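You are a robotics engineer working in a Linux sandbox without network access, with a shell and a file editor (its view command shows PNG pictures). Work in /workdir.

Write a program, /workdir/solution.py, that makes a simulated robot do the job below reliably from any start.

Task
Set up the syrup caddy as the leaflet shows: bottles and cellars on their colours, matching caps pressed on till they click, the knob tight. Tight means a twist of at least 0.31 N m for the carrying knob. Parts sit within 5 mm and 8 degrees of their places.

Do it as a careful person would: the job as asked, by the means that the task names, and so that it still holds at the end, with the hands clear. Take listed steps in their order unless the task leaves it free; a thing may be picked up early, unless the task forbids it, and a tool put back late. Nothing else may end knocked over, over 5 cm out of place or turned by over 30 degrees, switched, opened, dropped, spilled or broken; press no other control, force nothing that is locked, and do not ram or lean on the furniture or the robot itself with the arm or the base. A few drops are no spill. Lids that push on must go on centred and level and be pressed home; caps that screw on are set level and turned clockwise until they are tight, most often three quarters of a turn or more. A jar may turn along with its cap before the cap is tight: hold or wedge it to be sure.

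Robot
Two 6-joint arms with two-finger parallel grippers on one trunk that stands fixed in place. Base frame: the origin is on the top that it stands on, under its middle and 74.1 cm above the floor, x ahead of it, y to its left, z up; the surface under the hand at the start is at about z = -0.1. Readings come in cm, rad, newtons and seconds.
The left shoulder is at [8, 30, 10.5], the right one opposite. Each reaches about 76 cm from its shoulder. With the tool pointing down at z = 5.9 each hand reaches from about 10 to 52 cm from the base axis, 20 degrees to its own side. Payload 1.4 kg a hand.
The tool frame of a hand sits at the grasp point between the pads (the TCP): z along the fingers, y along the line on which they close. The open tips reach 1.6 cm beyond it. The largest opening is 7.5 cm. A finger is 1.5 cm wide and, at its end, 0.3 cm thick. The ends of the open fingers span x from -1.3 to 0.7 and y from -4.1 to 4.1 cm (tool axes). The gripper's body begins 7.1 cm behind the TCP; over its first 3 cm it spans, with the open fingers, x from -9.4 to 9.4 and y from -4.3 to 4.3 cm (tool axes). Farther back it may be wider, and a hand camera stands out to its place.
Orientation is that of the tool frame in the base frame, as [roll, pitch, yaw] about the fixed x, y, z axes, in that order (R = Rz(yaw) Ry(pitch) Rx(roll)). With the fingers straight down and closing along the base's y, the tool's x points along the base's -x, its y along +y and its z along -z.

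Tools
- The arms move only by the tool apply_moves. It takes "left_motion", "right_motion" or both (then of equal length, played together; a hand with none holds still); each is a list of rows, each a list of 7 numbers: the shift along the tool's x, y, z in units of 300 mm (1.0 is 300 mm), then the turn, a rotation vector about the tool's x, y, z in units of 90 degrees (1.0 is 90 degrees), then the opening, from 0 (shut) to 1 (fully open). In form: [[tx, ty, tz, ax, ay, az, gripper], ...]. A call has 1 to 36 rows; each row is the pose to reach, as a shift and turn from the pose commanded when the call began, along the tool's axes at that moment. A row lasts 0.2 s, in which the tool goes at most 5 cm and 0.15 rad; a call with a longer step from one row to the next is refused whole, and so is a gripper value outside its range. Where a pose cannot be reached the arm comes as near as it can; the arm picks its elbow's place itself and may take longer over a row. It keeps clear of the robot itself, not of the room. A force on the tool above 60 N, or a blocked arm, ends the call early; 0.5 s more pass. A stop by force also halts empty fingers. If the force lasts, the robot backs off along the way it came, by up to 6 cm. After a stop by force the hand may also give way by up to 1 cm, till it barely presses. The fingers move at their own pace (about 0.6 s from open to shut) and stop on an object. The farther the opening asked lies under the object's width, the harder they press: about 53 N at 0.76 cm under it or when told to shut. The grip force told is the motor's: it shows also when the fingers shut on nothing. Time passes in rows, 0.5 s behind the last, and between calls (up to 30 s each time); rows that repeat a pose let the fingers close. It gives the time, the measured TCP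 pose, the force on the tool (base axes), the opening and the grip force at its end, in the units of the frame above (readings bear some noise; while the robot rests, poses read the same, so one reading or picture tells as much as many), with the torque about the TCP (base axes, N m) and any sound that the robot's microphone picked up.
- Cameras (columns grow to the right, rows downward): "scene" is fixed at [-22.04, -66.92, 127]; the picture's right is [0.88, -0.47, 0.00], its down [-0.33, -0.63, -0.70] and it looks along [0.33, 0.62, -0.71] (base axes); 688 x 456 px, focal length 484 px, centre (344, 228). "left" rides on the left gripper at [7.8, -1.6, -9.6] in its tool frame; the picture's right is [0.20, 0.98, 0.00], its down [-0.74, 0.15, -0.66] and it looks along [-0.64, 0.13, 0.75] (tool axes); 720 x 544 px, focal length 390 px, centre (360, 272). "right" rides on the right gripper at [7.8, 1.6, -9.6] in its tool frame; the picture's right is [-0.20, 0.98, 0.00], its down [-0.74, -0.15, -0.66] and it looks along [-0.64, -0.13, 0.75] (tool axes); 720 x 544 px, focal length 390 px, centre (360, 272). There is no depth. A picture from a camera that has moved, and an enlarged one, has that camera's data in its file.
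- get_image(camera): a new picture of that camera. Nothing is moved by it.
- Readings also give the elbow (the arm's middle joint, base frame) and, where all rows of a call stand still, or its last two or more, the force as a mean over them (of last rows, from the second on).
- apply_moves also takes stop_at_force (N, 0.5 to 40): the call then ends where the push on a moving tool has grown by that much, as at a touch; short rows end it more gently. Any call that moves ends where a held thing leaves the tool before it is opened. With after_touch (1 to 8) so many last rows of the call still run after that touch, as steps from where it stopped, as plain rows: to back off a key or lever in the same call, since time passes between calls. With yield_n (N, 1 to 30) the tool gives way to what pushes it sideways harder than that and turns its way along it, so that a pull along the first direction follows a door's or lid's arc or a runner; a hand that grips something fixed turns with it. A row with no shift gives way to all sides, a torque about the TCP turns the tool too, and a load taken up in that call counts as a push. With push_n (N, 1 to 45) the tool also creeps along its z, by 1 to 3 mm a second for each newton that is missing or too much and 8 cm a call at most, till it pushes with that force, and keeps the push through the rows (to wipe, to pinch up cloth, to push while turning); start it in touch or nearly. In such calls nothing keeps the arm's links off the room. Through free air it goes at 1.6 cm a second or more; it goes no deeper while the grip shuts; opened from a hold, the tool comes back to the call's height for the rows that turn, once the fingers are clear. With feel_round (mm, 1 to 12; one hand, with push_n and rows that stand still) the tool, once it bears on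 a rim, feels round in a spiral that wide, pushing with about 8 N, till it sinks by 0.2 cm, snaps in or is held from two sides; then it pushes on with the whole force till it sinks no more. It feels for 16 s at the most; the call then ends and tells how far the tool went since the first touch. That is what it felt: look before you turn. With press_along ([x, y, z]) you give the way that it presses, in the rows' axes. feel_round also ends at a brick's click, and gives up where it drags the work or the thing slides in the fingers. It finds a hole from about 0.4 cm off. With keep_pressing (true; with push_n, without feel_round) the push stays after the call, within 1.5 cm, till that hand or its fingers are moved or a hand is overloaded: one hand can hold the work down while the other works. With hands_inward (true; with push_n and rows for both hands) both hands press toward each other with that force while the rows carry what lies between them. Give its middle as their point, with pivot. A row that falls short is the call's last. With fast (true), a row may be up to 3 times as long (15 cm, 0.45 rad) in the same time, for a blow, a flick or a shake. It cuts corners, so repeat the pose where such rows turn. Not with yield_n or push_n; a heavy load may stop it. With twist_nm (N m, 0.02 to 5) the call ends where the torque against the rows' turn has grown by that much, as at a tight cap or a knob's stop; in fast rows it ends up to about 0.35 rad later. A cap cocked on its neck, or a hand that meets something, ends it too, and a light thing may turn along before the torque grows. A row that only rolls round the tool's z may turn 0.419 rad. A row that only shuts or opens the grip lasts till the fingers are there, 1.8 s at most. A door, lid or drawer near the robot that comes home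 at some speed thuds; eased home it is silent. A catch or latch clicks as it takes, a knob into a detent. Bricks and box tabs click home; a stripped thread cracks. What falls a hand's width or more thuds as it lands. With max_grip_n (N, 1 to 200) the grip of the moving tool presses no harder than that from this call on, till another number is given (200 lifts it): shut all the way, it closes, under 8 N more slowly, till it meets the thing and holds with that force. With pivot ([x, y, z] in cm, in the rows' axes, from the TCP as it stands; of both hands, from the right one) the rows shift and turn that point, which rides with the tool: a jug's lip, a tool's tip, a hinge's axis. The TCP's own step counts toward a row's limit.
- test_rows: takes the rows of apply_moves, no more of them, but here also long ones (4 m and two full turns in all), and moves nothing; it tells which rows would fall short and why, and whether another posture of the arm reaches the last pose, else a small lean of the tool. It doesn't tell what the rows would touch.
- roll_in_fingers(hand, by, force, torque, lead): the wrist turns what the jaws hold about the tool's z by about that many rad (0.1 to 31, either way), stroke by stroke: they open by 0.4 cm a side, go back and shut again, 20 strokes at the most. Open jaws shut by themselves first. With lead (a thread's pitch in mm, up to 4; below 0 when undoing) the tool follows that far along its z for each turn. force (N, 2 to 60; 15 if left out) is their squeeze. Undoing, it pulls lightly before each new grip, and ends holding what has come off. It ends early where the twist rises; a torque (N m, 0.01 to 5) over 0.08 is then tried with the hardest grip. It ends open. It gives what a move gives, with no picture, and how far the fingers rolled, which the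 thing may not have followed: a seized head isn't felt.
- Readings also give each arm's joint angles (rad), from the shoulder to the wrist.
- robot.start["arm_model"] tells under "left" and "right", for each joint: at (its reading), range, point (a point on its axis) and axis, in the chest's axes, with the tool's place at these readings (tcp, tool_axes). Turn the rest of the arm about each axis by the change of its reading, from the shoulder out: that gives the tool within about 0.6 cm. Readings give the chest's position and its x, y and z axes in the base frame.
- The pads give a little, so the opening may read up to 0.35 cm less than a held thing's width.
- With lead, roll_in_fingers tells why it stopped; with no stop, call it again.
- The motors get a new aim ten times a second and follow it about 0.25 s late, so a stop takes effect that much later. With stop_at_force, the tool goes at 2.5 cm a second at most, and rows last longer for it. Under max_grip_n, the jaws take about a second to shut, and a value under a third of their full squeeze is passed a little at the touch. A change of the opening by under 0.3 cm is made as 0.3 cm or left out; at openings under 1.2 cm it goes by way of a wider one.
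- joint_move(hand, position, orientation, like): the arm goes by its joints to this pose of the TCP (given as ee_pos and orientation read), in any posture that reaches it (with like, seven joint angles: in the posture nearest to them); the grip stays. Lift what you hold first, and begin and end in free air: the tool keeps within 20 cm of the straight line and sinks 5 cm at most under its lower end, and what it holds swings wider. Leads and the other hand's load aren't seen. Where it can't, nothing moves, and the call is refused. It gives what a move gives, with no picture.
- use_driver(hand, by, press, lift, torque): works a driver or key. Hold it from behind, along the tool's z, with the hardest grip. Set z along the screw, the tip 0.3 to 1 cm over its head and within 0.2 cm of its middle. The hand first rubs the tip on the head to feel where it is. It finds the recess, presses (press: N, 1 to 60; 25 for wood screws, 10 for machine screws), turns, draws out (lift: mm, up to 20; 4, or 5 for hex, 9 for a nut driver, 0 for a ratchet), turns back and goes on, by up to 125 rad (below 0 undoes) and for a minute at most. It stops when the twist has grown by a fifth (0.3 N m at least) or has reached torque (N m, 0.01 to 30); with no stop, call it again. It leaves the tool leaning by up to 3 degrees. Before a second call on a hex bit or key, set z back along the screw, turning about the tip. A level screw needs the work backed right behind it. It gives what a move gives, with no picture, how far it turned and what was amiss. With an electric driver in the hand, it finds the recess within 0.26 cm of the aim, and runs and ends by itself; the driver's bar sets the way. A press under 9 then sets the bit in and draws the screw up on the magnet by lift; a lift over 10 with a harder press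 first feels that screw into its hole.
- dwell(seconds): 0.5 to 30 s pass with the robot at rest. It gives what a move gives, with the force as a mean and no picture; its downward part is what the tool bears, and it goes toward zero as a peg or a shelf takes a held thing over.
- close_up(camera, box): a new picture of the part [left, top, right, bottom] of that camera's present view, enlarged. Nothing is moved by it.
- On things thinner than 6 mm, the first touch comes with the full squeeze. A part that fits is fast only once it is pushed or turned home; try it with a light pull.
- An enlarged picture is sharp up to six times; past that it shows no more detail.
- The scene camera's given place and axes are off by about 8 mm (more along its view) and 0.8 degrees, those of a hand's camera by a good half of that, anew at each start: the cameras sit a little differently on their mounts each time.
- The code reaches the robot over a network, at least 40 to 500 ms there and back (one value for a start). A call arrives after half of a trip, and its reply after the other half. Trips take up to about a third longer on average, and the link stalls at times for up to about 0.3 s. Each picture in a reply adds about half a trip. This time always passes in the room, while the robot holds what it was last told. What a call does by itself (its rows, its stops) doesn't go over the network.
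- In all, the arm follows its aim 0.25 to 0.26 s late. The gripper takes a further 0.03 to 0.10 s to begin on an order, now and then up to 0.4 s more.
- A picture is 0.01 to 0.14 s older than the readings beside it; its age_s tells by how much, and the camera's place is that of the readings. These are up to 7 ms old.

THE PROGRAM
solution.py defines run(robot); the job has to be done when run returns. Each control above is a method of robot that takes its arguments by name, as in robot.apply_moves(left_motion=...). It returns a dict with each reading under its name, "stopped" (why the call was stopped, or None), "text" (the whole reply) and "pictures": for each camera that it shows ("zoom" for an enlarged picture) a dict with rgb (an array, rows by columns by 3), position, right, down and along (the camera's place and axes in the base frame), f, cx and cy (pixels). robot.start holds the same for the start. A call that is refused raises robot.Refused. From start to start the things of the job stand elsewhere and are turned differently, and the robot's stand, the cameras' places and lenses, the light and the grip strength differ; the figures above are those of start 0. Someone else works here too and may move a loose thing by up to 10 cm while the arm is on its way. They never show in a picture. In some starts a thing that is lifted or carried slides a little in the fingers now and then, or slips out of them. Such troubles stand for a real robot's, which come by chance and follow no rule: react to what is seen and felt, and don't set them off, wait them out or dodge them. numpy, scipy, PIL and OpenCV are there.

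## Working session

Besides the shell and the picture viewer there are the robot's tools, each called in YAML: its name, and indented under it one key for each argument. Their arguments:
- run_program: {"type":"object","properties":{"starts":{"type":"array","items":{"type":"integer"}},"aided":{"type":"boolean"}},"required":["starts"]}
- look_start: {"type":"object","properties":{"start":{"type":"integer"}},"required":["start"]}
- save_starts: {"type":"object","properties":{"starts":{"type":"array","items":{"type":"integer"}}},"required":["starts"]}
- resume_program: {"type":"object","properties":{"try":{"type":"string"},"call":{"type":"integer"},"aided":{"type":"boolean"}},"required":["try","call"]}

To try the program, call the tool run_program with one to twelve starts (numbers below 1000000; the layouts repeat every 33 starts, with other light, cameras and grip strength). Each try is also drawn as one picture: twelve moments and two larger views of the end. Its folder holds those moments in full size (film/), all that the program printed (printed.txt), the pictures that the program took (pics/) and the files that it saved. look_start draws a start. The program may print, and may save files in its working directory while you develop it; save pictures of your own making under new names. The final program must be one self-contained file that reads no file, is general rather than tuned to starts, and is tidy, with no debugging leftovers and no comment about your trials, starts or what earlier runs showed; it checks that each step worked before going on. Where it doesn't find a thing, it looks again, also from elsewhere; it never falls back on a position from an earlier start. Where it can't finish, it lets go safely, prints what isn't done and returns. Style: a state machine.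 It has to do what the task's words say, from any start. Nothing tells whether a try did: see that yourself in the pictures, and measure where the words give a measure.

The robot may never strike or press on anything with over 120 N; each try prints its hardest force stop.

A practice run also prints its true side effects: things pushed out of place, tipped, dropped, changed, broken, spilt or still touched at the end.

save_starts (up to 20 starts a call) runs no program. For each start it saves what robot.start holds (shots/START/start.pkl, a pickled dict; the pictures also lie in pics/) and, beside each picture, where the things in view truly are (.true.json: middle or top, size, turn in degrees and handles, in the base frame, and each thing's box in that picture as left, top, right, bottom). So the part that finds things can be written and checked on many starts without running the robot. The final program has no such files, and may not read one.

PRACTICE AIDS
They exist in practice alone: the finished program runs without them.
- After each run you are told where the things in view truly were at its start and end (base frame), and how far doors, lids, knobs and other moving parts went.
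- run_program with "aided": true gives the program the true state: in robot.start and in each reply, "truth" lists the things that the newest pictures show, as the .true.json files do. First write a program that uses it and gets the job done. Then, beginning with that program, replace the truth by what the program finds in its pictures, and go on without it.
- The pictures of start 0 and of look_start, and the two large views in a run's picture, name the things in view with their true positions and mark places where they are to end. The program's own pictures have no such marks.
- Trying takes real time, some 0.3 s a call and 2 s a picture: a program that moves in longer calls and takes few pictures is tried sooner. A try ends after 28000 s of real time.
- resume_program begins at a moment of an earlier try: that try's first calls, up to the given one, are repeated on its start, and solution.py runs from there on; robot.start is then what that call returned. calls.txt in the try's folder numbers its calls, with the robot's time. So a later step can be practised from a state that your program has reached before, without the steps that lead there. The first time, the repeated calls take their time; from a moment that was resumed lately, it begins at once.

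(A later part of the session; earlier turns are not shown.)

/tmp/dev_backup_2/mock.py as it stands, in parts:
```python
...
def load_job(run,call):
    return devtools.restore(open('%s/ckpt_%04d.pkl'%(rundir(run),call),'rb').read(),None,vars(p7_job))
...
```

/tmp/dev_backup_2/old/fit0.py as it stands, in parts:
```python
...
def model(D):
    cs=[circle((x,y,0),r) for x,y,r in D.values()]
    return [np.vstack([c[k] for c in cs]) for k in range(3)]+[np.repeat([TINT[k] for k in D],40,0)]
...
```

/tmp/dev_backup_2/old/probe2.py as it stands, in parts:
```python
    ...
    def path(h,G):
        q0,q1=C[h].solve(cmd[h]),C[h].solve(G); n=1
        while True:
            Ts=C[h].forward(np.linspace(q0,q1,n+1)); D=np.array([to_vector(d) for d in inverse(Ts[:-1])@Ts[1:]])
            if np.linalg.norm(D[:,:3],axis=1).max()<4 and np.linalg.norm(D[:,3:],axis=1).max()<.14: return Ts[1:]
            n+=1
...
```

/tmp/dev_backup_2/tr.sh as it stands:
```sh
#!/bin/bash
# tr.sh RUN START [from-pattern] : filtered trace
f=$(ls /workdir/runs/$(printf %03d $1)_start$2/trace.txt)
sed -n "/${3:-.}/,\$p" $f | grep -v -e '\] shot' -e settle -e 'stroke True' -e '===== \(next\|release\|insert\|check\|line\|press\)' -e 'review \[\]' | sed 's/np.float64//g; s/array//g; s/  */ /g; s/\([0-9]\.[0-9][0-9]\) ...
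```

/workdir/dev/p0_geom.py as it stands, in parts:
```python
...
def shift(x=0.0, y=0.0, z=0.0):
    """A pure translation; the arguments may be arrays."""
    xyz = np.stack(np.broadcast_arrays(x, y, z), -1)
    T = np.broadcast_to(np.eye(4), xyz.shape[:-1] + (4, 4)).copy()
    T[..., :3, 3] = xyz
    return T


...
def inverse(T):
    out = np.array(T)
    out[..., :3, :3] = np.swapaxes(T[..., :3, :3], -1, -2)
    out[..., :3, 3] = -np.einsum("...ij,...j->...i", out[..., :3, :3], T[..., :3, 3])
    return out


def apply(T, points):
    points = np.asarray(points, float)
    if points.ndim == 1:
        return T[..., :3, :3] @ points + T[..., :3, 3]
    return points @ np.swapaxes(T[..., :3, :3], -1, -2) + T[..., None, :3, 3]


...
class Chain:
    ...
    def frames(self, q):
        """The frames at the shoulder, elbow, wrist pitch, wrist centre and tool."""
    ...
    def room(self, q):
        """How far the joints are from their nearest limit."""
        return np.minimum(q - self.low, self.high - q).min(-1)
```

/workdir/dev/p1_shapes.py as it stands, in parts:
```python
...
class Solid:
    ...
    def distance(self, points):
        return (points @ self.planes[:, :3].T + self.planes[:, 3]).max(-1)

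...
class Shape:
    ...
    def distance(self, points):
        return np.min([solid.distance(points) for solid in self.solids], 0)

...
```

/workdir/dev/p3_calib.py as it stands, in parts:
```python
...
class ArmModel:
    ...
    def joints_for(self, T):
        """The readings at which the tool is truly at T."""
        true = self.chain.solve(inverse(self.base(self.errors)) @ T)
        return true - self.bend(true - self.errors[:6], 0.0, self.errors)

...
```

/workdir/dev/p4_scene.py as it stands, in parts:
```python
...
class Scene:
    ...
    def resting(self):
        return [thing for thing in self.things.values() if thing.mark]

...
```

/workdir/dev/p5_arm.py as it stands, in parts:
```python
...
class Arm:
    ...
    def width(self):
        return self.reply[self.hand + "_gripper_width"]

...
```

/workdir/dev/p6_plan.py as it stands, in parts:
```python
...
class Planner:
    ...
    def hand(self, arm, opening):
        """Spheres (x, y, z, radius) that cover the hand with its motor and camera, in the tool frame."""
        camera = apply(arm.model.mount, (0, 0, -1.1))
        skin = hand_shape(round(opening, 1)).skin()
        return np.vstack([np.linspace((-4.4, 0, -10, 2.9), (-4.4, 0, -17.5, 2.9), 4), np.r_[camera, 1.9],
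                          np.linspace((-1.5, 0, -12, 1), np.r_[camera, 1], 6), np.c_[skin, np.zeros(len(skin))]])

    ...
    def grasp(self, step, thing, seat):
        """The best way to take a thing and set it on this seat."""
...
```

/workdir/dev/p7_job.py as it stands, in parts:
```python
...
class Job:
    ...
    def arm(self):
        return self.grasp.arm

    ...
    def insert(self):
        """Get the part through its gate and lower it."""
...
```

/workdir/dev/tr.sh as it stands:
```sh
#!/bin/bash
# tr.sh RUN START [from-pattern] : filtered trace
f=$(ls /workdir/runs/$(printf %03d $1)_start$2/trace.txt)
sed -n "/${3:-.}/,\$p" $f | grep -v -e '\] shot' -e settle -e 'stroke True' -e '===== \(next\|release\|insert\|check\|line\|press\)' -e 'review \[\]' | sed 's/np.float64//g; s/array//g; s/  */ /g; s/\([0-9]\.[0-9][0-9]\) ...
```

```bash
mkdir -p /tmp/o; cd /tmp/o; ls /workdir/runs/021_start4/ckpt_039* /workdir/runs/021_start14/ckpt_012*; cat > b.py <<'E'
import sys; sys.path.insert(0,'/workdir/dev')
from mock import *
for run,call in (('21:4',395),('21:14',127)):
    job,label=load_job(run,call); arm=job.arm; pl=job.planner
    print(run,label,job.step.name,job.grasp.note)
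    local=pl.hand(arm,arm.width())
    for h in (2,1.5,1.0,0.5,0):
        T=shift(z=h)@job.target; q=arm.model.joints_for(T); fr=arm.model.frames(q)
        P=apply(T,local[:,:3]); out=[]
        for t in job.scene.resting():
            d=t.shape.distance(apply(inverse(t.pose),P))-local[:,3]; k=d.argmin()
            if d[k]<2: out.append((t.name,round(d[k],2),local[k].round(1).tolist(),apply(inverse(t.pose),P[k]).round(1).tolist()))
        print(h,arm.model.room(q),out)
E
python b.py
```

```text
/workdir/runs/021_start14/ckpt_0122.pkl
/workdir/runs/021_start14/ckpt_0127.pkl
/workdir/runs/021_start4/ckpt_0391.pkl
/workdir/runs/021_start4/ckpt_0395.pkl
21:4 insert blue bottle right rank 0 score -1.18 tilt 36 take -0.32 set -0.40 slide 0.0
2 0.3351066887671821 [('knob', np.float64(1.47), [-5.5, 4.3, -4.5, 0.0], [-1.3, 3.0, 3.1])]
1.5 0.35480309517235464 [('knob', np.float64(1.31), [-6.2, 4.7, -5.4, 0.0], [-0.9, 3.0, 3.8]), ('long spacer', np.float64(1.98), [-5.0, 4.0, -3.8, 0.0], [-1.6, 2.8, 7.9])]
1.0 0.3745044274952558 [('knob', np.float64(1.22), [-6.6, 4.4, -5.6, 0.0], [-1.1, 2.8, 3.7]), ('long spacer', np.float64(1.98), [-5.0, 4.0, -3.8, 0.0], [-1.6, 2.8, 7.4]), ('black cellar', np.float64(1.94), [0.1, 2.8, -0.1, 0.0], [-3.4, 0.3, 7.2])]
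0.5 0.39421401922147625 [('knob', np.float64(0.96), [-7.2, 4.7, -6.0, 0.0], [-0.8, 2.6, 3.9]), ('long spacer', np.float64(1.87), [-5.5, 4.3, -4.5, 0.0], [-1.4, 2.8, 7.7]), ('black cellar', np.float64(1.74), [-1.0, 2.8, -0.1, 0.0], [-3.2, -0.6, 7.3])]
0 0.4139347965957785 [('guide plate', np.float64(1.64), [0.5, 2.5, 1.6, 0.0], [-3.5, 3.6, 2.0]), ('knob', np.float64(0.87), [-7.2, 4.7, -6.0, 0.0], [-0.8, 2.6, 3.4]), ('long spacer', np.float64(1.87), [-5.5, 4.3, -4.5, 0.0], [-1.4, 2.8, 7.2]), ('black cellar', np.float64(1.71), [-1.0, 2.8, -0.1, 0.0], [-3.2, -0.6, 6.8])]
21:14 insert white cellar left rank 1 score -2.91 tilt 28 take -0.01 set -2.07 slide 0.0
2 0.3196176155535446 [('caddy', np.float64(0.36), [0.8, 1.4, -3.4, 0.0], [1.0, -0.9, 11.7])]
1.5 0.34361664434395767 [('caddy', np.float64(0.3), [0.9, 1.4, -4.4, 0.0], [0.9, -0.4, 12.1])]
1.0 0.366807698478973 [('caddy', np.float64(0.29), [0.9, 1.4, -4.4, 0.0], [0.9, -0.4, 11.6]), ('guide plate', np.float64(1.88), [0.6, 1.4, 0.6, 0.0], [1.2, -2.9, 4.7])]
0.5 0.3892938348091315 [('caddy', np.float64(0.23), [0.9, 1.4, -5.4, 0.0], [0.8, 0.1, 12.0]), ('guide plate', np.float64(1.64), [0.6, 1.4, 0.1, 0.0], [1.2, -2.7, 4.7])]
0 0.41115718321732153 [('caddy', np.float64(0.22), [0.9, 1.4, -5.6, 0.0], [0.8, 0.2, 11.6]), ('guide plate', np.float64(1.64), [0.6, 1.4, 0.1, 0.0], [1.2, -2.7, 4.2])]
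```

```bash
cd /workdir/dev; cat build.py; cat x1.py; echo ----; cat x2.py; ls ../runs; ls ../pics | head -50
```

```text
"""build.py [final | dev [resume RUN CALL] [extra.py]]"""
import sys,glob,re,base64,zlib,os
os.chdir(os.path.dirname(os.path.abspath(__file__)))
args=sys.argv[1:]; final=args[:1]==['final']
out=[]
for f in sorted(glob.glob('p[0-9]_*.py')):
    lines=[l for l in open(f).read().split('\n') if not re.match(r'from p\d_\w+ import',l)]
    if final: lines=[l for l in lines if not l.rstrip().endswith('# DEV')]
    out.append('\n'.join(lines).strip('\n'))
src='\n\n\n'.join(out)+'\n'
if not final:
    src+='\n'+open('devtools.py').read()+'\nCKPT=None\n'
    if 'resume' in args:
        k=args.index('resume'); a,_,b=args[k+1].partition(':'); run=glob.glob('../runs/%03d_start%s'%(int(a),b or '*'))[0]
        src+='CKPT=%r\n'%base64.b64encode(zlib.compress(open('%s/ckpt_%04d.pkl'%(run,int(args[k+2])),'rb').read()))
        print('try',os.path.basename(run),'call',args[k+2])
    src+='''
STOP=%r
def experiment(job,label): job.work(getattr(job,label))
def run(robot):
    robot=Counting(robot)
    if CKPT: job,label=restore(zlib.decompress(base64.b64decode(CKPT)),robot,globals())
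    else:
        pickle.dump({k:v for k,v in robot.start.items()},open('start.pkl','wb')); job,label=Job(robot),'begin'
    try: experiment(job,label)
    except Exception:
        import traceback; trace(traceback.format_exc()); raise
'''%next((a[5:] for a in args if a.startswith('stop=')),'-')
    for a in args:
        if a.endswith('.py'): src+=open(a).read()
compile(src,'solution.py','exec')
open('../solution.py','w').write(src); print(len(src.split('\n')),'lines')

def experiment(job,label):
    job.pick(); job.line_up(); checkpoint(job,'insert')
    arm,step=job.arm,job.step; foot=arm.load_pose[:3,3]; T=job.target; lp=arm.load_pose
    def show(tag):
        K=arm.tool()@lp
        trace(tag,'foot',arm.miss(T,foot),'yaw',wrap(yaw_of(K)-yaw_of(T@lp))/DEG,'lean',K[:2,2]/DEG,'F',arm.force(),'M',arm.reply[arm.hand+'_ft_torque'],'lag',arm.lag()/DEG,'w',arm.width())
    arm.settle(shift(z=step.gate+.35)@T,foot,.04,3); lag=arm.lag(); h=step.gate+.35
    while h>-.8:
        arm.move(arm.line(T,h,h-.3)+lag,.2); h-=.3; show('down %.2f'%h)
        if arm.miss(T,foot)[2]-h>.6: break
    arm.shoot(); trace(true_of('knob'),true_of('caddy'))
    A=shift(*apply(T,foot))
    arm.shut(200); show('grip')
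    def arc(a,b,z): return arm.model.joints_for(shift(z=z)@A@turn(2,np.linspace(a,b,9)*DEG)@inverse(A)@T)
    for k in range(12):
        z=arm.miss(T,foot)[2]
        ok=arm.play(arm.rows(arc(0,-60,z-.5),2.5),twist_nm=.5); show('stroke %d %s'%(k,ok))
        arm.shoot(); trace(true_of('knob'),true_of('caddy'))
        if not ok: break
        z=arm.miss(T,foot)[2]; arm.move(arc(-60,-60,z),1)
        arm.open(5.2); arm.move(arc(-60,0,z),4); arm.shut(200); show('regrip')
        checkpoint(job,'insert')
----

def experiment(job,label):
    arm,step=job.arm,job.step; T=job.target; lp=arm.load_pose; foot=lp[:3,3]
    def yaw(): return wrap(yaw_of(arm.tool()@lp)-yaw_of(T@lp))/DEG
    def jac(q,pt):
        P=arm.chain.forward(q+np.vstack([np.zeros(6),1e-5*np.eye(6)])); p=apply(P,pt)
        return np.c_[(p[1:]-p[0])/100, Rotation.from_matrix(P[1:,:3,:3]@P[0,:3,:3].T).as_rotvec()]/1e-5
    def show(tag):
        K=arm.tool()@lp; tau=jac(arm.joints(),np.zeros(3))@np.r_[arm.force(),arm.reply[arm.hand+'_ft_torque']]
        trace(tag,'foot',arm.miss(T,foot),'yaw',yaw(),'lean',K[:2,2]/DEG,'F',arm.force(),'M',arm.reply[arm.hand+'_ft_torque'],'lag',arm.lag()/DEG,'tau',-tau,'w',arm.width())
    A=shift(*apply(T,foot))
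    def arc(a,b,z,F=0):
        Q=arm.model.joints_for(shift(z=z)@A@turn(2,np.linspace(a,b,9)*DEG)@inverse(A)@T)
        return np.array([q+jac(q,PAD)[:,2]*-F/arm.STIFFNESS for q in Q])
    z=0
    arm.move(arc(0,0,z),1); arm.shut(200)
    arm.move(arc(0,-56,z-.3),2); show('pre')
    arm.open(5.2); arm.move(arc(-56,10,z),4); arm.shut(200); show('regrip')
    for F in (5,10,15,20):
        arm.move(arc(10,10,z,F),.5); show('F %d'%F)
    for a in range(6,-76,-4):
        arm.move(arc(a+4,a,z,20),.5); show('to %d'%a)
        arm.shoot(); trace(true_of('knob'),true_of('caddy'))
        if abs(true_of('caddy')[3]+90)>4: break
    a=yaw(); arm.move(arc(a,a,z),.5); show('relaxed'); arm.open(5.2); arm.shoot(); trace(true_of('knob'),true_of('caddy'))
002_start1
003_start3
004_start4
005_start4
006_start0
006_start12
006_start17
007_start12
008_start8
009_start12
010_start12
011_start12
012_start0
012_start17
012_start18
012_start36
012_start47
012_start5
012_start6
012_start8
013_start12
014_start12
015_start12
016_start12
017_start12
018_start12
019_start12
020_start0
020_start1
020_start10
020_start14
020_start15
020_start18
020_start2
020_start3
020_start5
020_start6
020_start8
020_start9
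021_start0
021_start1
021_start10
021_start11
021_start13
021_start14
021_start15
021_start2
021_start4
021_start5
021_start7
021_start9
l1.png
l2.png
lay.png
m.png
m2.png
sc0.png
sc12.png
sc16.png
sc4.png
sc8.png
```

```bash
cd /workdir; W=240 dev/tr.sh 21 1 | grep -v "\] find .*\[(0\.[789]" | head -110
```

```text
[0|0|1] ===== begin None
[6|9|1] ===== calibrate None
[9|16|2] sight caddy 0.82 240
[9|16|2] new caddy mark [19.98 1.14 1.55]
[11|23|2] sight caddy 0.97 289
[13|27|3] sight caddy 0.94 312
[15|34|4] sight caddy 0.95 305
[17|37|5] sight caddy 0.93 300
[29|66|6] ===== calibrate None
[32|74|7] sight caddy 0.95 284
[32|74|7] new caddy mark [21.85 13.18 2.96]
[34|81|8] sight caddy 0.96 312
[36|85|9] sight caddy 0.98 306
[37|88|9] heard ["right hand out of reach, approached as far as the arm can: row 9 (row 9: the arm would meet the robot's body; short by 0.5 cm and 0.07 rad)"]
[38|89|9] heard ["right hand out of reach, approached as far as the arm can: row 1 (row 1: the arm would meet the robot's body; short by 0.4 cm and 0.14 rad)"]
[39|89|10] sight caddy 0.94 234
[40|92|10] heard ["right hand out of reach, approached as far as the arm can: row 6 (row 6: the arm would meet the robot's body; short by 1.5 cm and 0.07 rad)"]
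[41|92|11] sight caddy 0.97 270
[42|94|11] heard ["right hand out of reach, approached as far as the arm can: row 1 (row 1: the arm would meet the robot's body; short by 0.4 cm and 0.01 rad)"]
[46|97|12] heard ['right hand out of reach, approached as far as the arm can: row 2 (row 2: the arm would meet the other arm; short by 0.5 cm and 0.03 rad)']
[51|102|12] ===== survey None
[51|102|12] memory 255.01
[51|102|30] find knob [(0.56, [26.7, -26.3]), (0.0, [12.4, 53.7]), (0.0, [14.1, 52.7]), (0.0, [27.2, 56.1]), (0.14, [22.3, -10.9]), (0.0, [24.7, 49.9]), (0.11, [46.6, 13.2]), (0.06, [46.1, -1.8])]
[51|102|39] find black cellar [(0.27, [46.9, 2.5]), (0.28, [48.8, 16.0]), (0.23, [27.0, -22.7]), (0.28, [21.0, -8.5]), (0.27, [45.7, 2.1]), (0.16, [14.5, 48.3]), (0.22, [53.9, 30.2]), (0.33, [46.8, 12.8])]
[51|102|41] find white cellar [(0.27, [46.9, 2.5]), (0.28, [48.8, 16.0]), (0.23, [27.0, -22.7]), (0.28, [21.0, -8.5]), (0.27, [45.7, 2.1]), (0.16, [14.5, 48.3]), (0.22, [53.9, 30.2]), (0.33, [46.8, 12.8])]
[52|135|46] heard ['right hand out of reach, approached as far as the arm can: row 13 (row 13: joint 6 at its end (1 is at the shoulder); short by 0.6 cm and 0.08 rad)']
[53|136|46] heard ['right hand out of reach, approached as far as the arm can: row 1 (row 1: joint 6 at its end (1 is at the shoulder); short by 0.6 cm and 0.12 rad)']
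[61|157|52] find white cellar [(0.29, [48.3, 16.0]), (0.27, [46.0, 2.0]), (0.3, [21.0, -8.6]), (0.19, [27.1, -23.3]), (0.76, [16.3, 37.0])]
[61|157|52] cellars [np.float32(49.92), np.float32(118.28)]
[61|157|53] at caddy [21.86 11.23 1.22 -2.85] [21.66 11.3 0. -3. 0. ]
[61|157|53] at guide plate [ 38.12 -15.35 1.26 97.98] [ 38. -15.3 1.3 -82. 0. ]
[61|157|53] at red cap [24.52 26.65 0.39 -0.04] [ 24.3 26.6 0.4 -84. 0. ]
[61|157|53] at yellow cap [18.74 27.76 0.41 -0.36] [18.5 27.7 0.4 82. 0. ]
[61|157|53] at green cap [30.2 30.29 0.35 -0.06] [ 29.9 30.2 0.4 -84. 0. ]
[61|157|53] at blue cap [23.79 33.65 0.37 0.04] [ 23.5 33.6 0.4 -84. 0. ]
[61|157|53] at red bottle [35.07 41.95 0.39 -0.08] [ 34.7 41.8 0.4 -84. 0. ]
[61|157|53] at yellow bottle [36.54 27.92 0.42 -1.23] [ 36.2 27.9 0.4 -84. 0. ]
[61|157|53] at green bottle [29.14 37.77 0.42 -0.24] [ 28.8 37.7 0.4 -84. 0. ]
[61|157|53] at blue bottle [35.81 34.94 0.42 0.15] [ 35.5 34.8 0.4 -84. 0. ]
[61|157|53] at knob [ 26.89 -26.2 0.4 -0.04] [ 26.8 -26.2 0.4 -30. 0. ]
[61|157|53] at sign [ 21.59 -22.19 0.39 98.09] [ 21.5 -22.2 0.4 -82. 0. ]
[61|157|53] at short spacer [ 23.53 -12.13 0.38 0.01] [ 23.4 -12.1 0.4 59. 0. ]
[61|157|53] at long spacer [ 27.64 -19.81 0.4 0.06] [ 27.5 -19.8 0.4 127. 0. ]
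[61|157|53] at black cellar [16.69 42.44 0.37 -0.06] [ 16.5 42.3 0.4 -84. 0. ]
[61|157|53] at white cellar [16.36 36.93 0.41 -0.43] [ 16.2 36.8 0.4 -84. 0. ]
[61|157|53] ===== pick short spacer
[61|157|58] grasp left rank 0 score -1.12 tilt 12 take -0.36 set -0.73 slide 5.7 False
[62|171|58] heard ['left hand out of reach, approached as far as the arm can: row 14 (row 14: the arm would meet the other arm; short by 1.2 cm and 0.03 rad)']
[63|171|58] hover 10.29 (101, 0.83) [-0. 0.05 -0. -0. -0. 0. ]
[65|175|58] heard ['left hand out of reach, approached as far as the arm can: row 6 (row 6: the arm would meet the other arm; short by 0.4 cm and 0.0 rad)']
[66|176|58] heard ['left hand out of reach, approached as far as the arm can: row 1 (row 1: the arm would meet the other arm; short by 0.6 cm and 0.01 rad)']
[67|179|58] gripped 0.00 2.60 10.10 [4.39 6.29 1.25]
[67|179|58] TROUBLE pick the fingers did not get the short spacer [ 23.4 -12.1 0.4 59. 0. ]
[67|179|58] ===== recover short spacer
[69|181|58] ===== survey short spacer
[69|181|58] memory 348.34
[70|182|58] heard ['left hand out of reach, approached as far as the arm can: row 3 (row 3: the arm would meet the other arm; short by 1.0 cm and 0.0 rad)']
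[72|184|59] heard ['right hand out of reach, approached as far as the arm can: row 2 (row 2: the arm would meet the other arm; short by 0.9 cm and 0.05 rad)']
[74|186|59] heard ['right hand out of reach, approached as far as the arm can: row 1 (row 1: the arm would meet the other arm; short by 0.4 cm and 0.01 rad)']
[76|190|60] heard ["right hand out of reach, approached as far as the arm can: row 12 (row 12: the arm would meet the robot's body; short by 0.3 cm and 0.07 rad)"]
[77|191|60] heard ["right hand out of reach, approached as far as the arm can: row 1 (row 1: the arm would meet the robot's body; short by 0.3 cm and 0.14 rad)"]
[78|191|62] find short spacer [(0.1, [12.7, 7.5]), (0.0, [13.8, 19.7]), (0.14, [15.1, 26.3]), (0.3, [13.5, 13.1]), (0.16, [27.3, 29.6]), (0.23, [35.4, 30.6]), (0.0, [13.6, 15.8]), (0.15, [19.7, 25.9]), (0.08, [14.5, 19.3]), (0.15, [15.2, 25
[79|194|62] heard ["right hand out of reach, approached as far as the arm can: row 1 (row 1: the arm would meet the robot's body; short by 0.5 cm and 0.01 rad)"]
[81|196|63] heard ['right hand out of reach, approached as far as the arm can: row 5 (row 5: joint 4 at its end (1 is at the shoulder); short by 0.3 cm and 0.05 rad)']
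[82|196|63] renewed green bottle [ 0.47 -0.02 -0.12] 0.91
[83|198|63] heard ["right hand out of reach, approached as far as the arm can: row 1 (row 1: the arm would meet the robot's body; short by 0.3 cm and 0.01 rad)"]
[84|198|66] find short spacer [(0.19, [15.1, 26.6]), (0.06, [13.8, 19.5]), (0.23, [35.2, 30.6]), (0.18, [19.8, 24.0]), (0.15, [12.1, 8.2]), (0.19, [27.4, 29.4]), (0.21, [36.5, 24.2]), (0.3, [11.6, 12.7]), (0.2, [15.6, 25.7]), (0.1, [14.0, 1
[85|202|67] heard ["right hand out of reach, approached as far as the arm can: row 5 (row 5: the arm would meet the robot's body; short by 1.5 cm and 0.05 rad)"]
[87|204|67] heard ["right hand out of reach, approached as far as the arm can: row 1 (row 1: the arm would meet the robot's body; short by 0.4 cm and 0.03 rad)"]
[89|206|68] heard ['right hand out of reach, approached as far as the arm can: row 4 (row 4: the arm would meet the other arm; short by 1.1 cm and 0.05 rad)']
[90|206|72] find short spacer [(0.1, [14.0, 6.4]), (0.2, [14.8, 26.4]), (0.22, [35.1, 30.5]), (0.23, [36.3, 24.2]), (0.21, [20.0, 24.2]), (0.2, [27.6, 29.4]), (0.0, [10.4, 4.6]), (0.12, [13.6, 19.6]), (0.22, [15.7, 26.0]), (0.33, [35.8, 31.
[91|212|73] heard ['right hand out of reach, approached as far as the arm can: row 3 (row 3: the arm would meet the other arm; short by 1.0 cm and 0.08 rad)']
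[93|214|73] heard ['right hand out of reach, approached as far as the arm can: row 3 (row 3: the arm would meet the other arm; short by 1.2 cm and 0.08 rad)']
[95|216|74] heard ['right hand out of reach, approached as far as the arm can: row 3 (row 3: the arm would meet the other arm; short by 1.8 cm and 0.08 rad)']
[96|216|75] renewed green bottle [-0.24 -0.42 0.08] 0.76
[96|216|80] find short spacer [(0.11, [14.1, 6.4]), (0.2, [15.0, 26.4]), (0.22, [20.9, 23.9]), (0.24, [35.1, 30.4]), (0.3, [12.3, 13.0]), (0.24, [36.5, 24.5]), (0.0, [10.6, 4.6]), (0.15, [12.4, 19.1]), (0.22, [15.6, 25.7]), (0.33, [35.5, 31
[96|216|80] at short spacer None [ 23.4 -12.1 0.4 59. 0. ]
[96|216|80] ===== pick short spacer
[96|216|80] TROUBLE pick the short spacer was not found [ 23.4 -12.1 0.4 59. 0. ]
[96|216|80] ===== recover short spacer
[96|216|80] ===== survey short spacer
[96|216|80] memory 348.34
[97|224|81] heard ['right hand out of reach, approached as far as the arm can: row 1 (row 1: the arm would meet the other arm; short by 0.3 cm and 0.03 rad)']
[99|226|81] heard ['right hand out of reach, approached as far as the arm can: row 2 (row 2: the arm would meet the other arm; short by 0.8 cm and 0.08 rad)']
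[101|228|82] heard ["right hand out of reach, approached as far as the arm can: row 5 (row 5: the arm would meet the robot's body; short by 0.8 cm and 0.07 rad)"]
[102|228|84] find short spacer [(0.1, [12.5, 28.7]), (0.0, [11.4, 8.3]), (0.13, [18.1, 21.4]), (0.15, [14.3, 21.9]), (0.0, [8.7, 23.8]), (0.14, [21.9, 23.8]), (0.07, [12.9, 19.2]), (0.0, [12.4, 12.9]), (0.0, [9.0, 24.6]), (0.11, [13.3, 30.1
[103|231|84] heard ["right hand out of reach, approached as far as the arm can: row 3 (row 3: the arm would meet the robot's body; short by 1.1 cm and 0.05 rad)"]
[105|233|84] heard ["right hand out of reach, approached as far as the arm can: row 4 (row 4: the arm would meet the robot's body; short by 0.4 cm and 0.08 rad)"]
[107|235|85] heard ["right hand out of reach, approached as far as the arm can: row 2 (row 2: the arm would meet the robot's body; short by 0.7 cm and 0.08 rad)"]
[108|235|88] find short spacer [(0.11, [12.5, 28.8]), (0.0, [11.4, 8.3]), (0.12, [18.3, 20.6]), (0.21, [21.4, 23.3]), (0.16, [14.4, 21.8]), (0.0, [12.4, 12.9]), (0.0, [8.7, 23.8]), (0.08, [12.9, 19.1]), (0.0, [9.0, 24.6]), (0.11, [13.3, 30.
[109|239|88] heard ["right hand out of reach, approached as far as the arm can: row 2 (row 2: the arm would meet the robot's body; short by 0.9 cm and 0.08 rad)"]
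[110|240|88] heard ["right hand out of reach, approached as far as the arm can: row 1 (row 1: the arm would meet the robot's body; short by 0.3 cm and 0.12 rad)"]
[112|242|89] heard ['right hand out of reach, approached as far as the arm can: row 2 (row 2: the arm would meet the other arm; short by 1.0 cm and 0.03 rad)']
[114|244|90] heard ["right hand out of reach, approached as far as the arm can: row 3 (row 3: the arm would meet the robot's body; short by 0.5 cm and 0.07 rad)"]
[115|244|94] find short spacer [(0.1, [12.5, 28.8]), (0.0, [11.4, 8.3]), (0.2, [21.5, 23.4]), (0.15, [18.3, 20.7]), (0.06, [12.9, 13.1]), (0.15, [14.3, 21.8]), (0.0, [8.7, 23.8]), (0.28, [16.5, 23.8]), (0.0, [9.0, 24.6]), (0.18, [27.7, 27.6
[116|250|94] heard ["right hand out of reach, approached as far as the arm can: row 2 (row 2: the arm would meet the robot's body; short by 0.8 cm and 0.08 rad)"]
[118|252|95] heard ["right hand out of reach, approached as far as the arm can: row 2 (row 2: the arm would meet the robot's body; short by 0.8 cm and 0.08 rad)"]
[120|254|96] heard ["right hand out of reach, approached as far as the arm can: row 1 (row 1: the arm would meet the robot's body; short by 0.6 cm and 0.01 rad)"]
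[121|254|101] find short spacer [(0.16, [18.5, 20.5]), (0.21, [21.6, 23.4]), (0.1, [12.5, 28.8]), (0.0, [11.6, 8.3]), (0.07, [13.0, 13.1]), (0.16, [14.4, 21.8]), (0.0, [8.7, 23.8]), (0.28, [16.6, 23.9]), (0.18, [27.6, 27.6]), (0.2, [22.4, 2
[121|254|101] at short spacer None [ 23.4 -12.1 0.4 59. 0. ]
[121|254|101] ===== pick short spacer
[121|254|101] TROUBLE pick the short spacer was not found [ 23.4 -12.1 0.4 59. 0. ]
[121|254|101] ===== recover short spacer
[121|254|101] ===== survey short spacer
[121|254|101] memory 348.34
[124|263|102] heard ['right hand out of reach, approached as far as the arm can: row 5 (row 5: the arm would meet the other arm; short by 0.5 cm and 0.08 rad)']
[126|265|103] heard ['right hand out of reach, approached as far as the arm can: row 1 (row 1: the arm would meet the other arm; short by 0.5 cm and 0.01 rad)']
[127|265|104] find short spacer [(0.0, [16.7, 22.9]), (0.0, [21.8, 21.4]), (0.12, [26.0, 24.6]), (0.0, [15.1, 29.7]), (0.12, [22.1, 31.0]), (0.11, [21.0, 27.6]), (0.11, [28.1, 27.6]), (0.07, [22.6, 24.6]), (0.1, [27.0, 25.4]), (0.0, [17.0, 
[128|268|104] heard ['right hand out of reach, approached as far as the arm can: row 1 (row 1: the arm would meet the other arm; short by 0.6 cm and 0.03 rad)']
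[130|269|105] heard ['right hand out of reach, approached as far as the arm can: row 1 (row 1: the arm would meet the other arm; short by 0.6 cm and 0.01 rad)']
```

View /workdir/runs/021_start1/film.png

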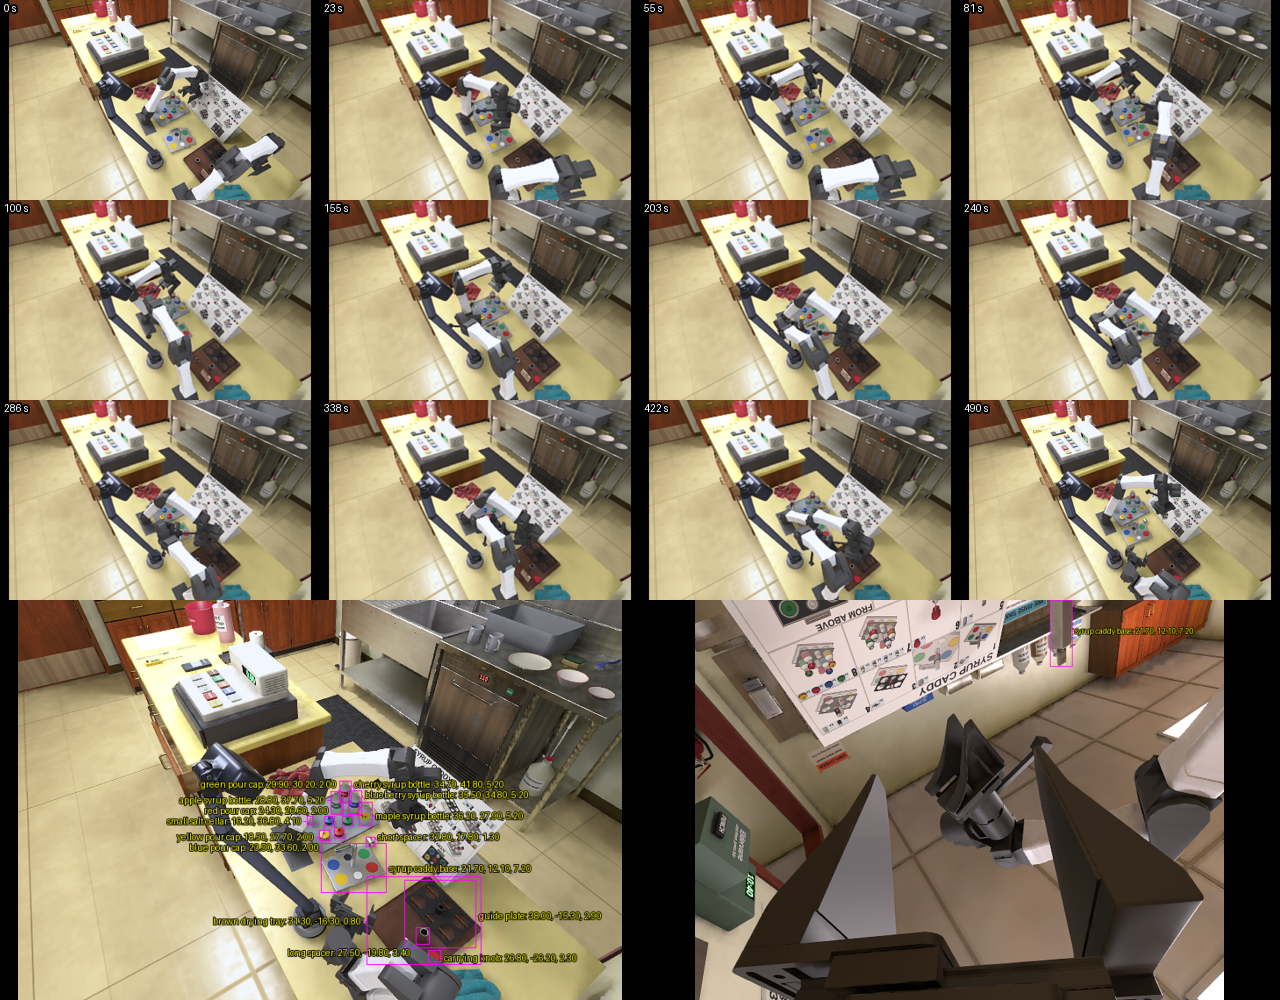

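```bash
cd /workdir; W=220 dev/tr.sh 21 7 "pick knob" | grep -v -e "follow None" -e memory -e "\] at " | head -130
```

```text
[160|344|75] ===== pick knob
[160|344|76] grasp right rank 0 score -0.13 tilt 12 take -0.03 set -0.06 slide 0.0 False
[162|349|76] hover 9.15 (115, 0.76) [-0.01 0.02 -0. -0. -0. -0. ]
[165|355|76] gripped 3.50 3.60 27.20 [-0.01 0.03 -0.24]
[168|361|76] in hand (90, 0.76, ([-0.11, 0. , 0.04, -0.17, -0.06, 0.04])) (90, 0.74, ([-0.15, -0. , 0.08, -0.16, 0.06, 0.15])) [ 20.2 -11.2 14.9 23. 1. ]
[170|363|77] in hand (90, 0.77, ([-0.02, -0.01, 0.03, -0.01, 0.1 , 0. ])) (90, 0.76, ([-0.03, -0.01, 0.04, -0.03, 0.18, 0.03])) [ 20.3 -11.2 14.7 23. 0. ]
[174|369|77] peck 0 [0. 0.] [-0.01 0.06 0.25] [-0.01 0.13 -0.49] [1.6 2.1 1.7]
[175|370|77] down 0.00 [0.04 0.12 0.68] [1.5 0.3 5.9]
[175|370|77] ===== screw knob
[236|498|77] TROUBLE screw the fingers did not get the knob [ 21.1 -9.2 12.9 -162. 0. ]
[236|498|77] ===== recover knob
[238|501|77] ===== survey knob
[238|501|77] ===== pick knob
[238|501|78] grasp right rank 0 score -0.18 tilt 12 take -0.07 set -0.07 slide 0.0 False
[240|503|78] hover 3.18 (123, 0.09) [-0.04 0. -0.02 -0. -0. 0. ]
[240|503|78] review [('caddy', 49, 0.32), ('guide plate', 106, 0.25), ('red cap', 54, 0.06), ('green cap', 96, 0.54), ('green bottle', 108, 0.56), ('knob', 123, 0.1), ('long spacer', 32, 0.28), ('black cellar', 99, 0.18)
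[240|503|78] TROUBLE pick things are not where they were [ 21.1 -9.2 12.9 -160. 0. ]
[240|503|78] ===== recover knob
[242|506|78] ===== survey knob
[248|521|86] assembly [21.22 -9.32] -174.80 [(0.81), (0.86), (0.72)] [ 21.13 -9.3 -0.6 -175. 0. ]
[248|521|86] assembly [26.53 12.41] -48.58 [(0.08), 0.0, (0.22)] [ 21.13 -9.3 -0.6 -175. 0. ]
[248|521|87] assembly [26.62 6.04] 4.76 [(0.09), 0.0, (0.36)] [ 21.13 -9.3 -0.6 -175. 0. ]
[248|521|88] ===== pick knob
[248|521|88] grasp right rank 0 score -0.15 tilt 12 take -0.02 set -0.09 slide 0.0 False
[250|530|89] hover 3.18 (122, 0.68) [-0.03 -0.01 -0.01 -0. -0. 0. ]
[250|530|89] review [('green bottle', 108, 0.59)] 463 0.82
[252|533|89] gripped 3.47 3.60 27.90 [-0.01 -0.05 -0.09]
[252|533|89] ===== screw knob
[322|672|89] TROUBLE screw the fingers did not get the knob [ 19.8 -10.7 12.6 31. 1. ]
[322|672|89] ===== recover knob
[324|675|89] ===== survey knob
[324|675|89] ===== pick knob
[324|675|90] grasp right rank 0 score -0.14 tilt 12 take -0.02 set -0.08 slide 0.0 False
[326|676|90] hover 3.18 (122, 0.08) [-0.02 0.01 -0.04 -0. -0. -0. ]
[326|676|90] review [('caddy', 49, 0.05), ('guide plate', 113, 0.09), ('green bottle', 108, 0.59), ('knob', 122, 0.08), ('black cellar', 66, 0.11), ('white cellar', 72, 0.21)] 422 0.11
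[326|676|90] TROUBLE pick things are not where they were [ 19.8 -10.6 12.6 31. 0. ]
[326|676|90] ===== recover knob
[328|679|90] ===== survey knob
[335|695|98] assembly [ 19.94 -10.6 ] 175.72 [(0.78), (0.79), (0.67)] [ 19.76 -10.6 -0.6 176. 0. ]
[335|695|99] assembly [ 19.94 -10.63] 175.81 [(0.76), (0.79), (0.69)] [ 19.76 -10.6 -0.6 176. 0. ]
[335|695|99] assembly [ 19.93 -10.6 ] 175.72 [(0.77), (0.79), (0.69)] [ 19.76 -10.6 -0.6 176. 0. ]
[335|695|100] ===== pick knob
[335|695|101] grasp right rank 0 score -0.14 tilt 12 take -0.03 set -0.07 slide 0.0 False
[337|705|101] hover 3.18 (124, 0.72) [-0.01 0. -0.01 -0. 0. -0. ]
[337|705|101] review [('green bottle', 108, 0.55)] 396 0.82
[340|711|101] gripped 3.43 3.60 27.70 [-0.02 -0.1 -0.02]
[340|711|101] ===== screw knob
[386|789|102] stroke False 0.03 [-0.21 -0.04 -0.06] 0.30 [ 1.6 -0.7 3.6] 3.43
[390|795|102] ===== tighten knob
[391|798|102] tighten 3.00 0.22 [-0.26 -0.01 -0.13] [ 1.3 0.8 17.3] [1.9 0.23 2.14] 3.47
[392|800|102] tighten 6.00 0.28 [-0.28 0.01 -0.13] [ 1.5 -1.8 15. ] [1.78 0.22 2.44] 3.47
[393|801|102] tighten 9.00 0.38 [-0.22 -0.03 -0.13] [ 1. -0.2 17.1] [1.8 0.32 2.94] 3.47
[394|803|102] tighten 12.00 0.43 [-0.21 -0.03 -0.13] [ 1.4 -0.6 15. ] [1.77 0.41 3.49] 3.47
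[395|804|102] tighten 15.00 0.51 [-0.23 -0.03 -0.12] [ 2.8 -0.1 14.7] [1.73 0.46 3.83] 3.47
[396|806|102] tighten 18.00 0.53 [-0.22 -0.03 -0.13] [ 3.3 0. 15.5] [1.84 0.58 4.41] 3.47
[400|810|102] check (113, 0.76) [-0.05 -0.02 0.01] 0.16 [ 19.7 -10.6 12.5 -18. 0. ] [ 19.67 -10.6 -0.6 175. 0. ]
[400|810|102] ===== pick green bottle
[400|810|105] grasp left rank 0 score -0.28 tilt 8 take -0.00 set -0.24 slide 0.0 False
[403|821|105] hover 5.82 (102, 0.84) [ 0.03 0.02 -0. -0. 0. -0. ]
[406|826|105] gripped 4.49 4.60 27.10 [-0.02 0.04 -0.21]
[408|833|106] heard ['left hand out of reach, approached as far as the arm can: row 20 (row 20: the arm would meet the other arm; short by 1.2 cm and 0.05 rad)']
[409|833|106] in hand (91, 0.98, ([-0.09, 0.01, -0.05, 0.51, -0.27, -0.07])) (91, 0.98, ([-0.09, 0.01, -0.05, 0.46, -0.33, -0.29])) [ 13.9 -6.9 8.7 172. 1. ]
[410|834|106] heard ['left hand out of reach, approached as far as the arm can: row 1 (row 1: the arm would meet the other arm; short by 0.5 cm and 0.01 rad)']
[411|835|106] heard ['left hand out of reach, approached as far as the arm can: row 1 (row 1: the arm would meet the other arm; short by 0.5 cm and 0.01 rad)']
[412|835|106] in hand (91, 1.0, ([ 0. , 0. , -0. , -0.05, -0.04, -0.02])) (91, 0.98, ([-0. , 0. , -0. , -0.04, -0.09, 0.02])) [ 13.9 -6.9 8.7 171. 1. ]
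[413|838|107] heard ['left hand out of reach, approached as far as the arm can: row 10 (row 10: joint 4 at its end (1 is at the shoulder); short by 0.9 cm and 0.0 rad)']
[414|841|107] heard ['left hand out of reach, approached as far as the arm can: row 9 (row 9: the arm would meet the other arm; short by 0.3 cm and 0.0 rad)']
[415|842|107] heard ['left hand out of reach, approached as far as the arm can: row 1 (row 1: the arm would meet the other arm; short by 0.7 cm and 0.0 rad)']
[416|843|107] heard ['left hand out of reach, approached as far as the arm can: row 2 (row 2: the arm would meet the other arm; short by 0.4 cm and 0.0 rad)']
[417|843|107] peck 0 [0. 0.] [-0.65 6.04 5.14] [-0.45 6. 4.72] [-1.4 1.5 -1.5]
[418|845|107] heard ['left hand out of reach, approached as far as the arm can: row 6 (row 6: the arm would meet the other arm; short by 0.7 cm and 0.0 rad)']
[420|850|107] heard ['left hand out of reach, approached as far as the arm can: row 9 (row 9: the arm would meet the other arm; short by 1.0 cm and 0.01 rad)']
[421|851|107] heard ['left hand out of reach, approached as far as the arm can: row 1 (row 1: the arm would meet the other arm; short by 0.6 cm and 0.0 rad)']
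[422|851|107] heard ['left hand out of reach, approached as far as the arm can: row 1 (row 1: the arm would meet the other arm; short by 0.3 cm and 0.0 rad)']
[423|852|107] heard ['left hand out of reach, approached as far as the arm can: row 2 (row 2: the arm would meet the other arm; short by 0.5 cm and 0.0 rad)']
[423|852|107] peck 1 [-0.06 0.05] [-0.32 5.28 6.68] [-0.32 5.28 6.68] [-0.7 0.1 -0.7]
[424|853|107] heard ['left hand out of reach, approached as far as the arm can: row 1 (row 1: the arm would meet the other arm; short by 0.5 cm and 0.0 rad)']
[426|858|107] heard ['left hand out of reach, approached as far as the arm can: row 7 (row 7: the arm would meet the other arm; short by 0.6 cm and 0.0 rad)']
[427|858|107] heard ['left hand out of reach, approached as far as the arm can: row 1 (row 1: the arm would meet the other arm; short by 0.6 cm and 0.01 rad)']
[428|859|107] heard ['left hand out of reach, approached as far as the arm can: row 2 (row 2: the arm would meet the other arm; short by 0.4 cm and 0.0 rad)']
[429|860|107] heard ['left hand out of reach, approached as far as the arm can: row 1 (row 1: the arm would meet the other arm; short by 0.6 cm and 0.0 rad)']
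[429|860|107] peck 2 [ 0.01 -0.11] [-0.33 5.29 6.48] [-0.33 5.29 6.48] [-0.6 0.4 -0.6]
[430|861|107] heard ['left hand out of reach, approached as far as the arm can: row 2 (row 2: the arm would meet the other arm; short by 0.6 cm and 0.0 rad)']
[434|874|107] peck 3 [0.08 0.11] [-0.03 5.05 -0.17] [-0.18 5.97 -4.14] [ 0.3 2.3 29.5]
[435|877|107] down 0.00 [ 0.07 5.73 -1.09] [-1.7 5.9 28.9]
[438|879|107] check False [0. 0. 0.] 0.00 [ 13.8 -7.7 3.3 154. 5. ] [ 19.67 -10.6 -0.6 175. 0. ]
[438|879|107] review [('guide plate', 112, 0.21), ('black cellar', 32, 0.31), ('white cellar', 113, 0.31)] 257 0.26
[438|879|107] TROUBLE check the caddy is not where it was [ 13.8 -7.7 3.3 154. 5. ]
[438|879|107] ===== recover green bottle
[440|881|107] ===== survey green bottle
[442|890|107] heard ['left hand out of reach, approached as far as the arm can: row 6 (row 6: joint 4 at its end (1 is at the shoulder); short by 1.1 cm and 0.03 rad)']
[450|912|115] assembly [29.59 -4.83] 159.35 [(0.54), (0.53), (0.16)] [ 29.59 -5.05 -0.8 159. 4. ]
[450|912|115] assembly [26.16 6.1 ] 6.95 [(0.06), 0.0, (0.13)] [ 29.59 -5.05 -0.8 159. 4. ]
[450|912|116] assembly [23.11 6.4 ] -95.46 [(0.10), 0.0, (0.11)] [ 29.59 -5.05 -0.8 159. 4. ]
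[459|946|126] assembly [29.57 -4.79] 159.26 [(0.64), (0.72), (0.29)] [ 29.59 -5.05 -0.8 159. 4. ]
[459|946|127] assembly [32.33 2.35] 166.77 [(0.17), 0.0, (0.13)] [ 29.59 -5.05 -0.8 159. 4. ]
[459|946|128] assembly [29.56 -4.81] 159.19 [(0.64), (0.71), (0.30)] [ 29.59 -5.05 -0.8 159. 4. ]
[459|946|128] renewed knob [-0.38 0.37 0.14] 0.68
[459|946|130] renewed knob [0.31 0.25 0.09] 0.61
[459|946|130] renewed white cellar [0.21 0.23 0.03] 0.62
[459|946|130] ===== pick blue bottle
[459|946|133] grasp right rank 0 score -0.84 tilt 36 take -0.13 set -0.25 slide 0.0 False
[460|964|133] heard ['right hand out of reach, approached as far as the arm can: row 10 (row 10: the arm would meet the other arm; short by 0.5 cm and 0.05 rad)']
[461|964|134] renewed blue bottle [-0.24 0.28 -0. ] 0.79
[461|964|134] renewed knob [ 0.62 -0.07 0.23] 0.72
[461|964|134] renewed white cellar [0.46 0.08 0.02] 0.60
[461|964|134] hover 6.10 (70, 0.79) [-0.07 0.07 0.01 -0. -0. 0. ]
[461|964|134] review [('caddy', 46, 0.25), ('guide plate', 128, 0.39), ('green bottle', 40, 0.19), ('long spacer', 46, 0.3), ('white cellar', 121, 0.6)] 581 0.53
[462|966|134] heard ['right hand out of reach, approached as far as the arm can: row 3 (row 3: the arm would meet the other arm; short by 1.4 cm and 0.0 rad)']
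[463|966|134] heard ['right hand out of reach, approached as far as the arm can: row 1 (row 1: the arm would meet the other arm; short by 0.6 cm and 0.01 rad)']
[464|967|134] heard ['right hand out of reach, approached as far as the arm can: row 2 (row 2: the arm would meet the other arm; short by 0.5 cm and 0.03 rad)']
[465|968|134] heard ['right hand out of reach, approached as far as the arm can: row 2 (row 2: the arm would meet the other arm; short by 0.5 cm and 0.05 rad)']
[466|971|134] gripped 0.00 4.60 2.30 [-10.72 -9.44 11.59]
[466|971|134] TROUBLE pick the fingers did not get the blue bottle [ 38.2 15.2 -0.2 -85. 0. ]
[466|971|134] ===== recover blue bottle
[468|974|134] ===== survey blue bottle
[469|979|135] heard ['right hand out of reach, approached as far as the arm can: row 15 (row 15: joint 4 at its end (1 is at the shoulder); short by 1.1 cm and 0.01 rad)']
[470|980|135] heard ['right hand out of reach, approached as far as the arm can: row 1 (row 1: joint 4 at its end (1 is at the shoulder); short by 0.7 cm and 0.01 rad)']
[471|981|135] heard ['right hand out of reach, approached as far as the arm can: row 1 (row 1: joint 4 at its end (1 is at the shoulder); short by 0.6 cm and 0.01 rad)']
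[472|982|135] heard ['right hand out of reach, approached as far as the arm can: row 2 (row 2: joint 4 at its end (1 is at the shoulder); short by 2.6 cm and 0.12 rad)']
[473|983|135] heard ['left hand out of reach, approached as far as the arm can: row 3 (row 3: joint 4 at its end (1 is at the shoulder); short by 1.7 cm and 0.08 rad)']
[478|990|137] find blue bottle [(0.87, [38.4, 15.3])]
[478|990|138] ===== pick blue bottle
[478|990|141] grasp right rank 0 score -0.84 tilt 36 take -0.13 set -0.25 slide 0.0 False
[480|999|141] heard ['right hand out of reach, approached as far as the arm can: row 4 (row 4: joint 4 at its end (1 is at the shoulder); short by 2.2 cm and 0.10 rad)']
[482|1001|141] hover 6.10 (100, 0.83) [-0.03 0.04 -0.02 -0. -0. -0. ]
[487|1017|141] gripped 4.46 4.60 27.70 [-0.04 0.7 -1.42]
[491|1028|142] in hand (60, 0.17, ([ 0.2 , -0.07, -0.04, -0.06, -1.01, 0.04])) (55, 0.93, ([ -0.16, 0.04, -0.31, 0.59, -14.97, -1.9 ])) [ 14.3 -11.1 15. -115. 33. ]
[491|1028|142] review [('guide plate', 127, 0.21), ('knob', 115, 0.17), ('long spacer', 30, 0.27), ('black cellar', 120, 0.23), ('white cellar', 56, 0.18)] 554 0.32
[491|1028|142] TROUBLE line_up the caddy is not where it was [ 14.3 -11.1 15. -115. 33. ]
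```

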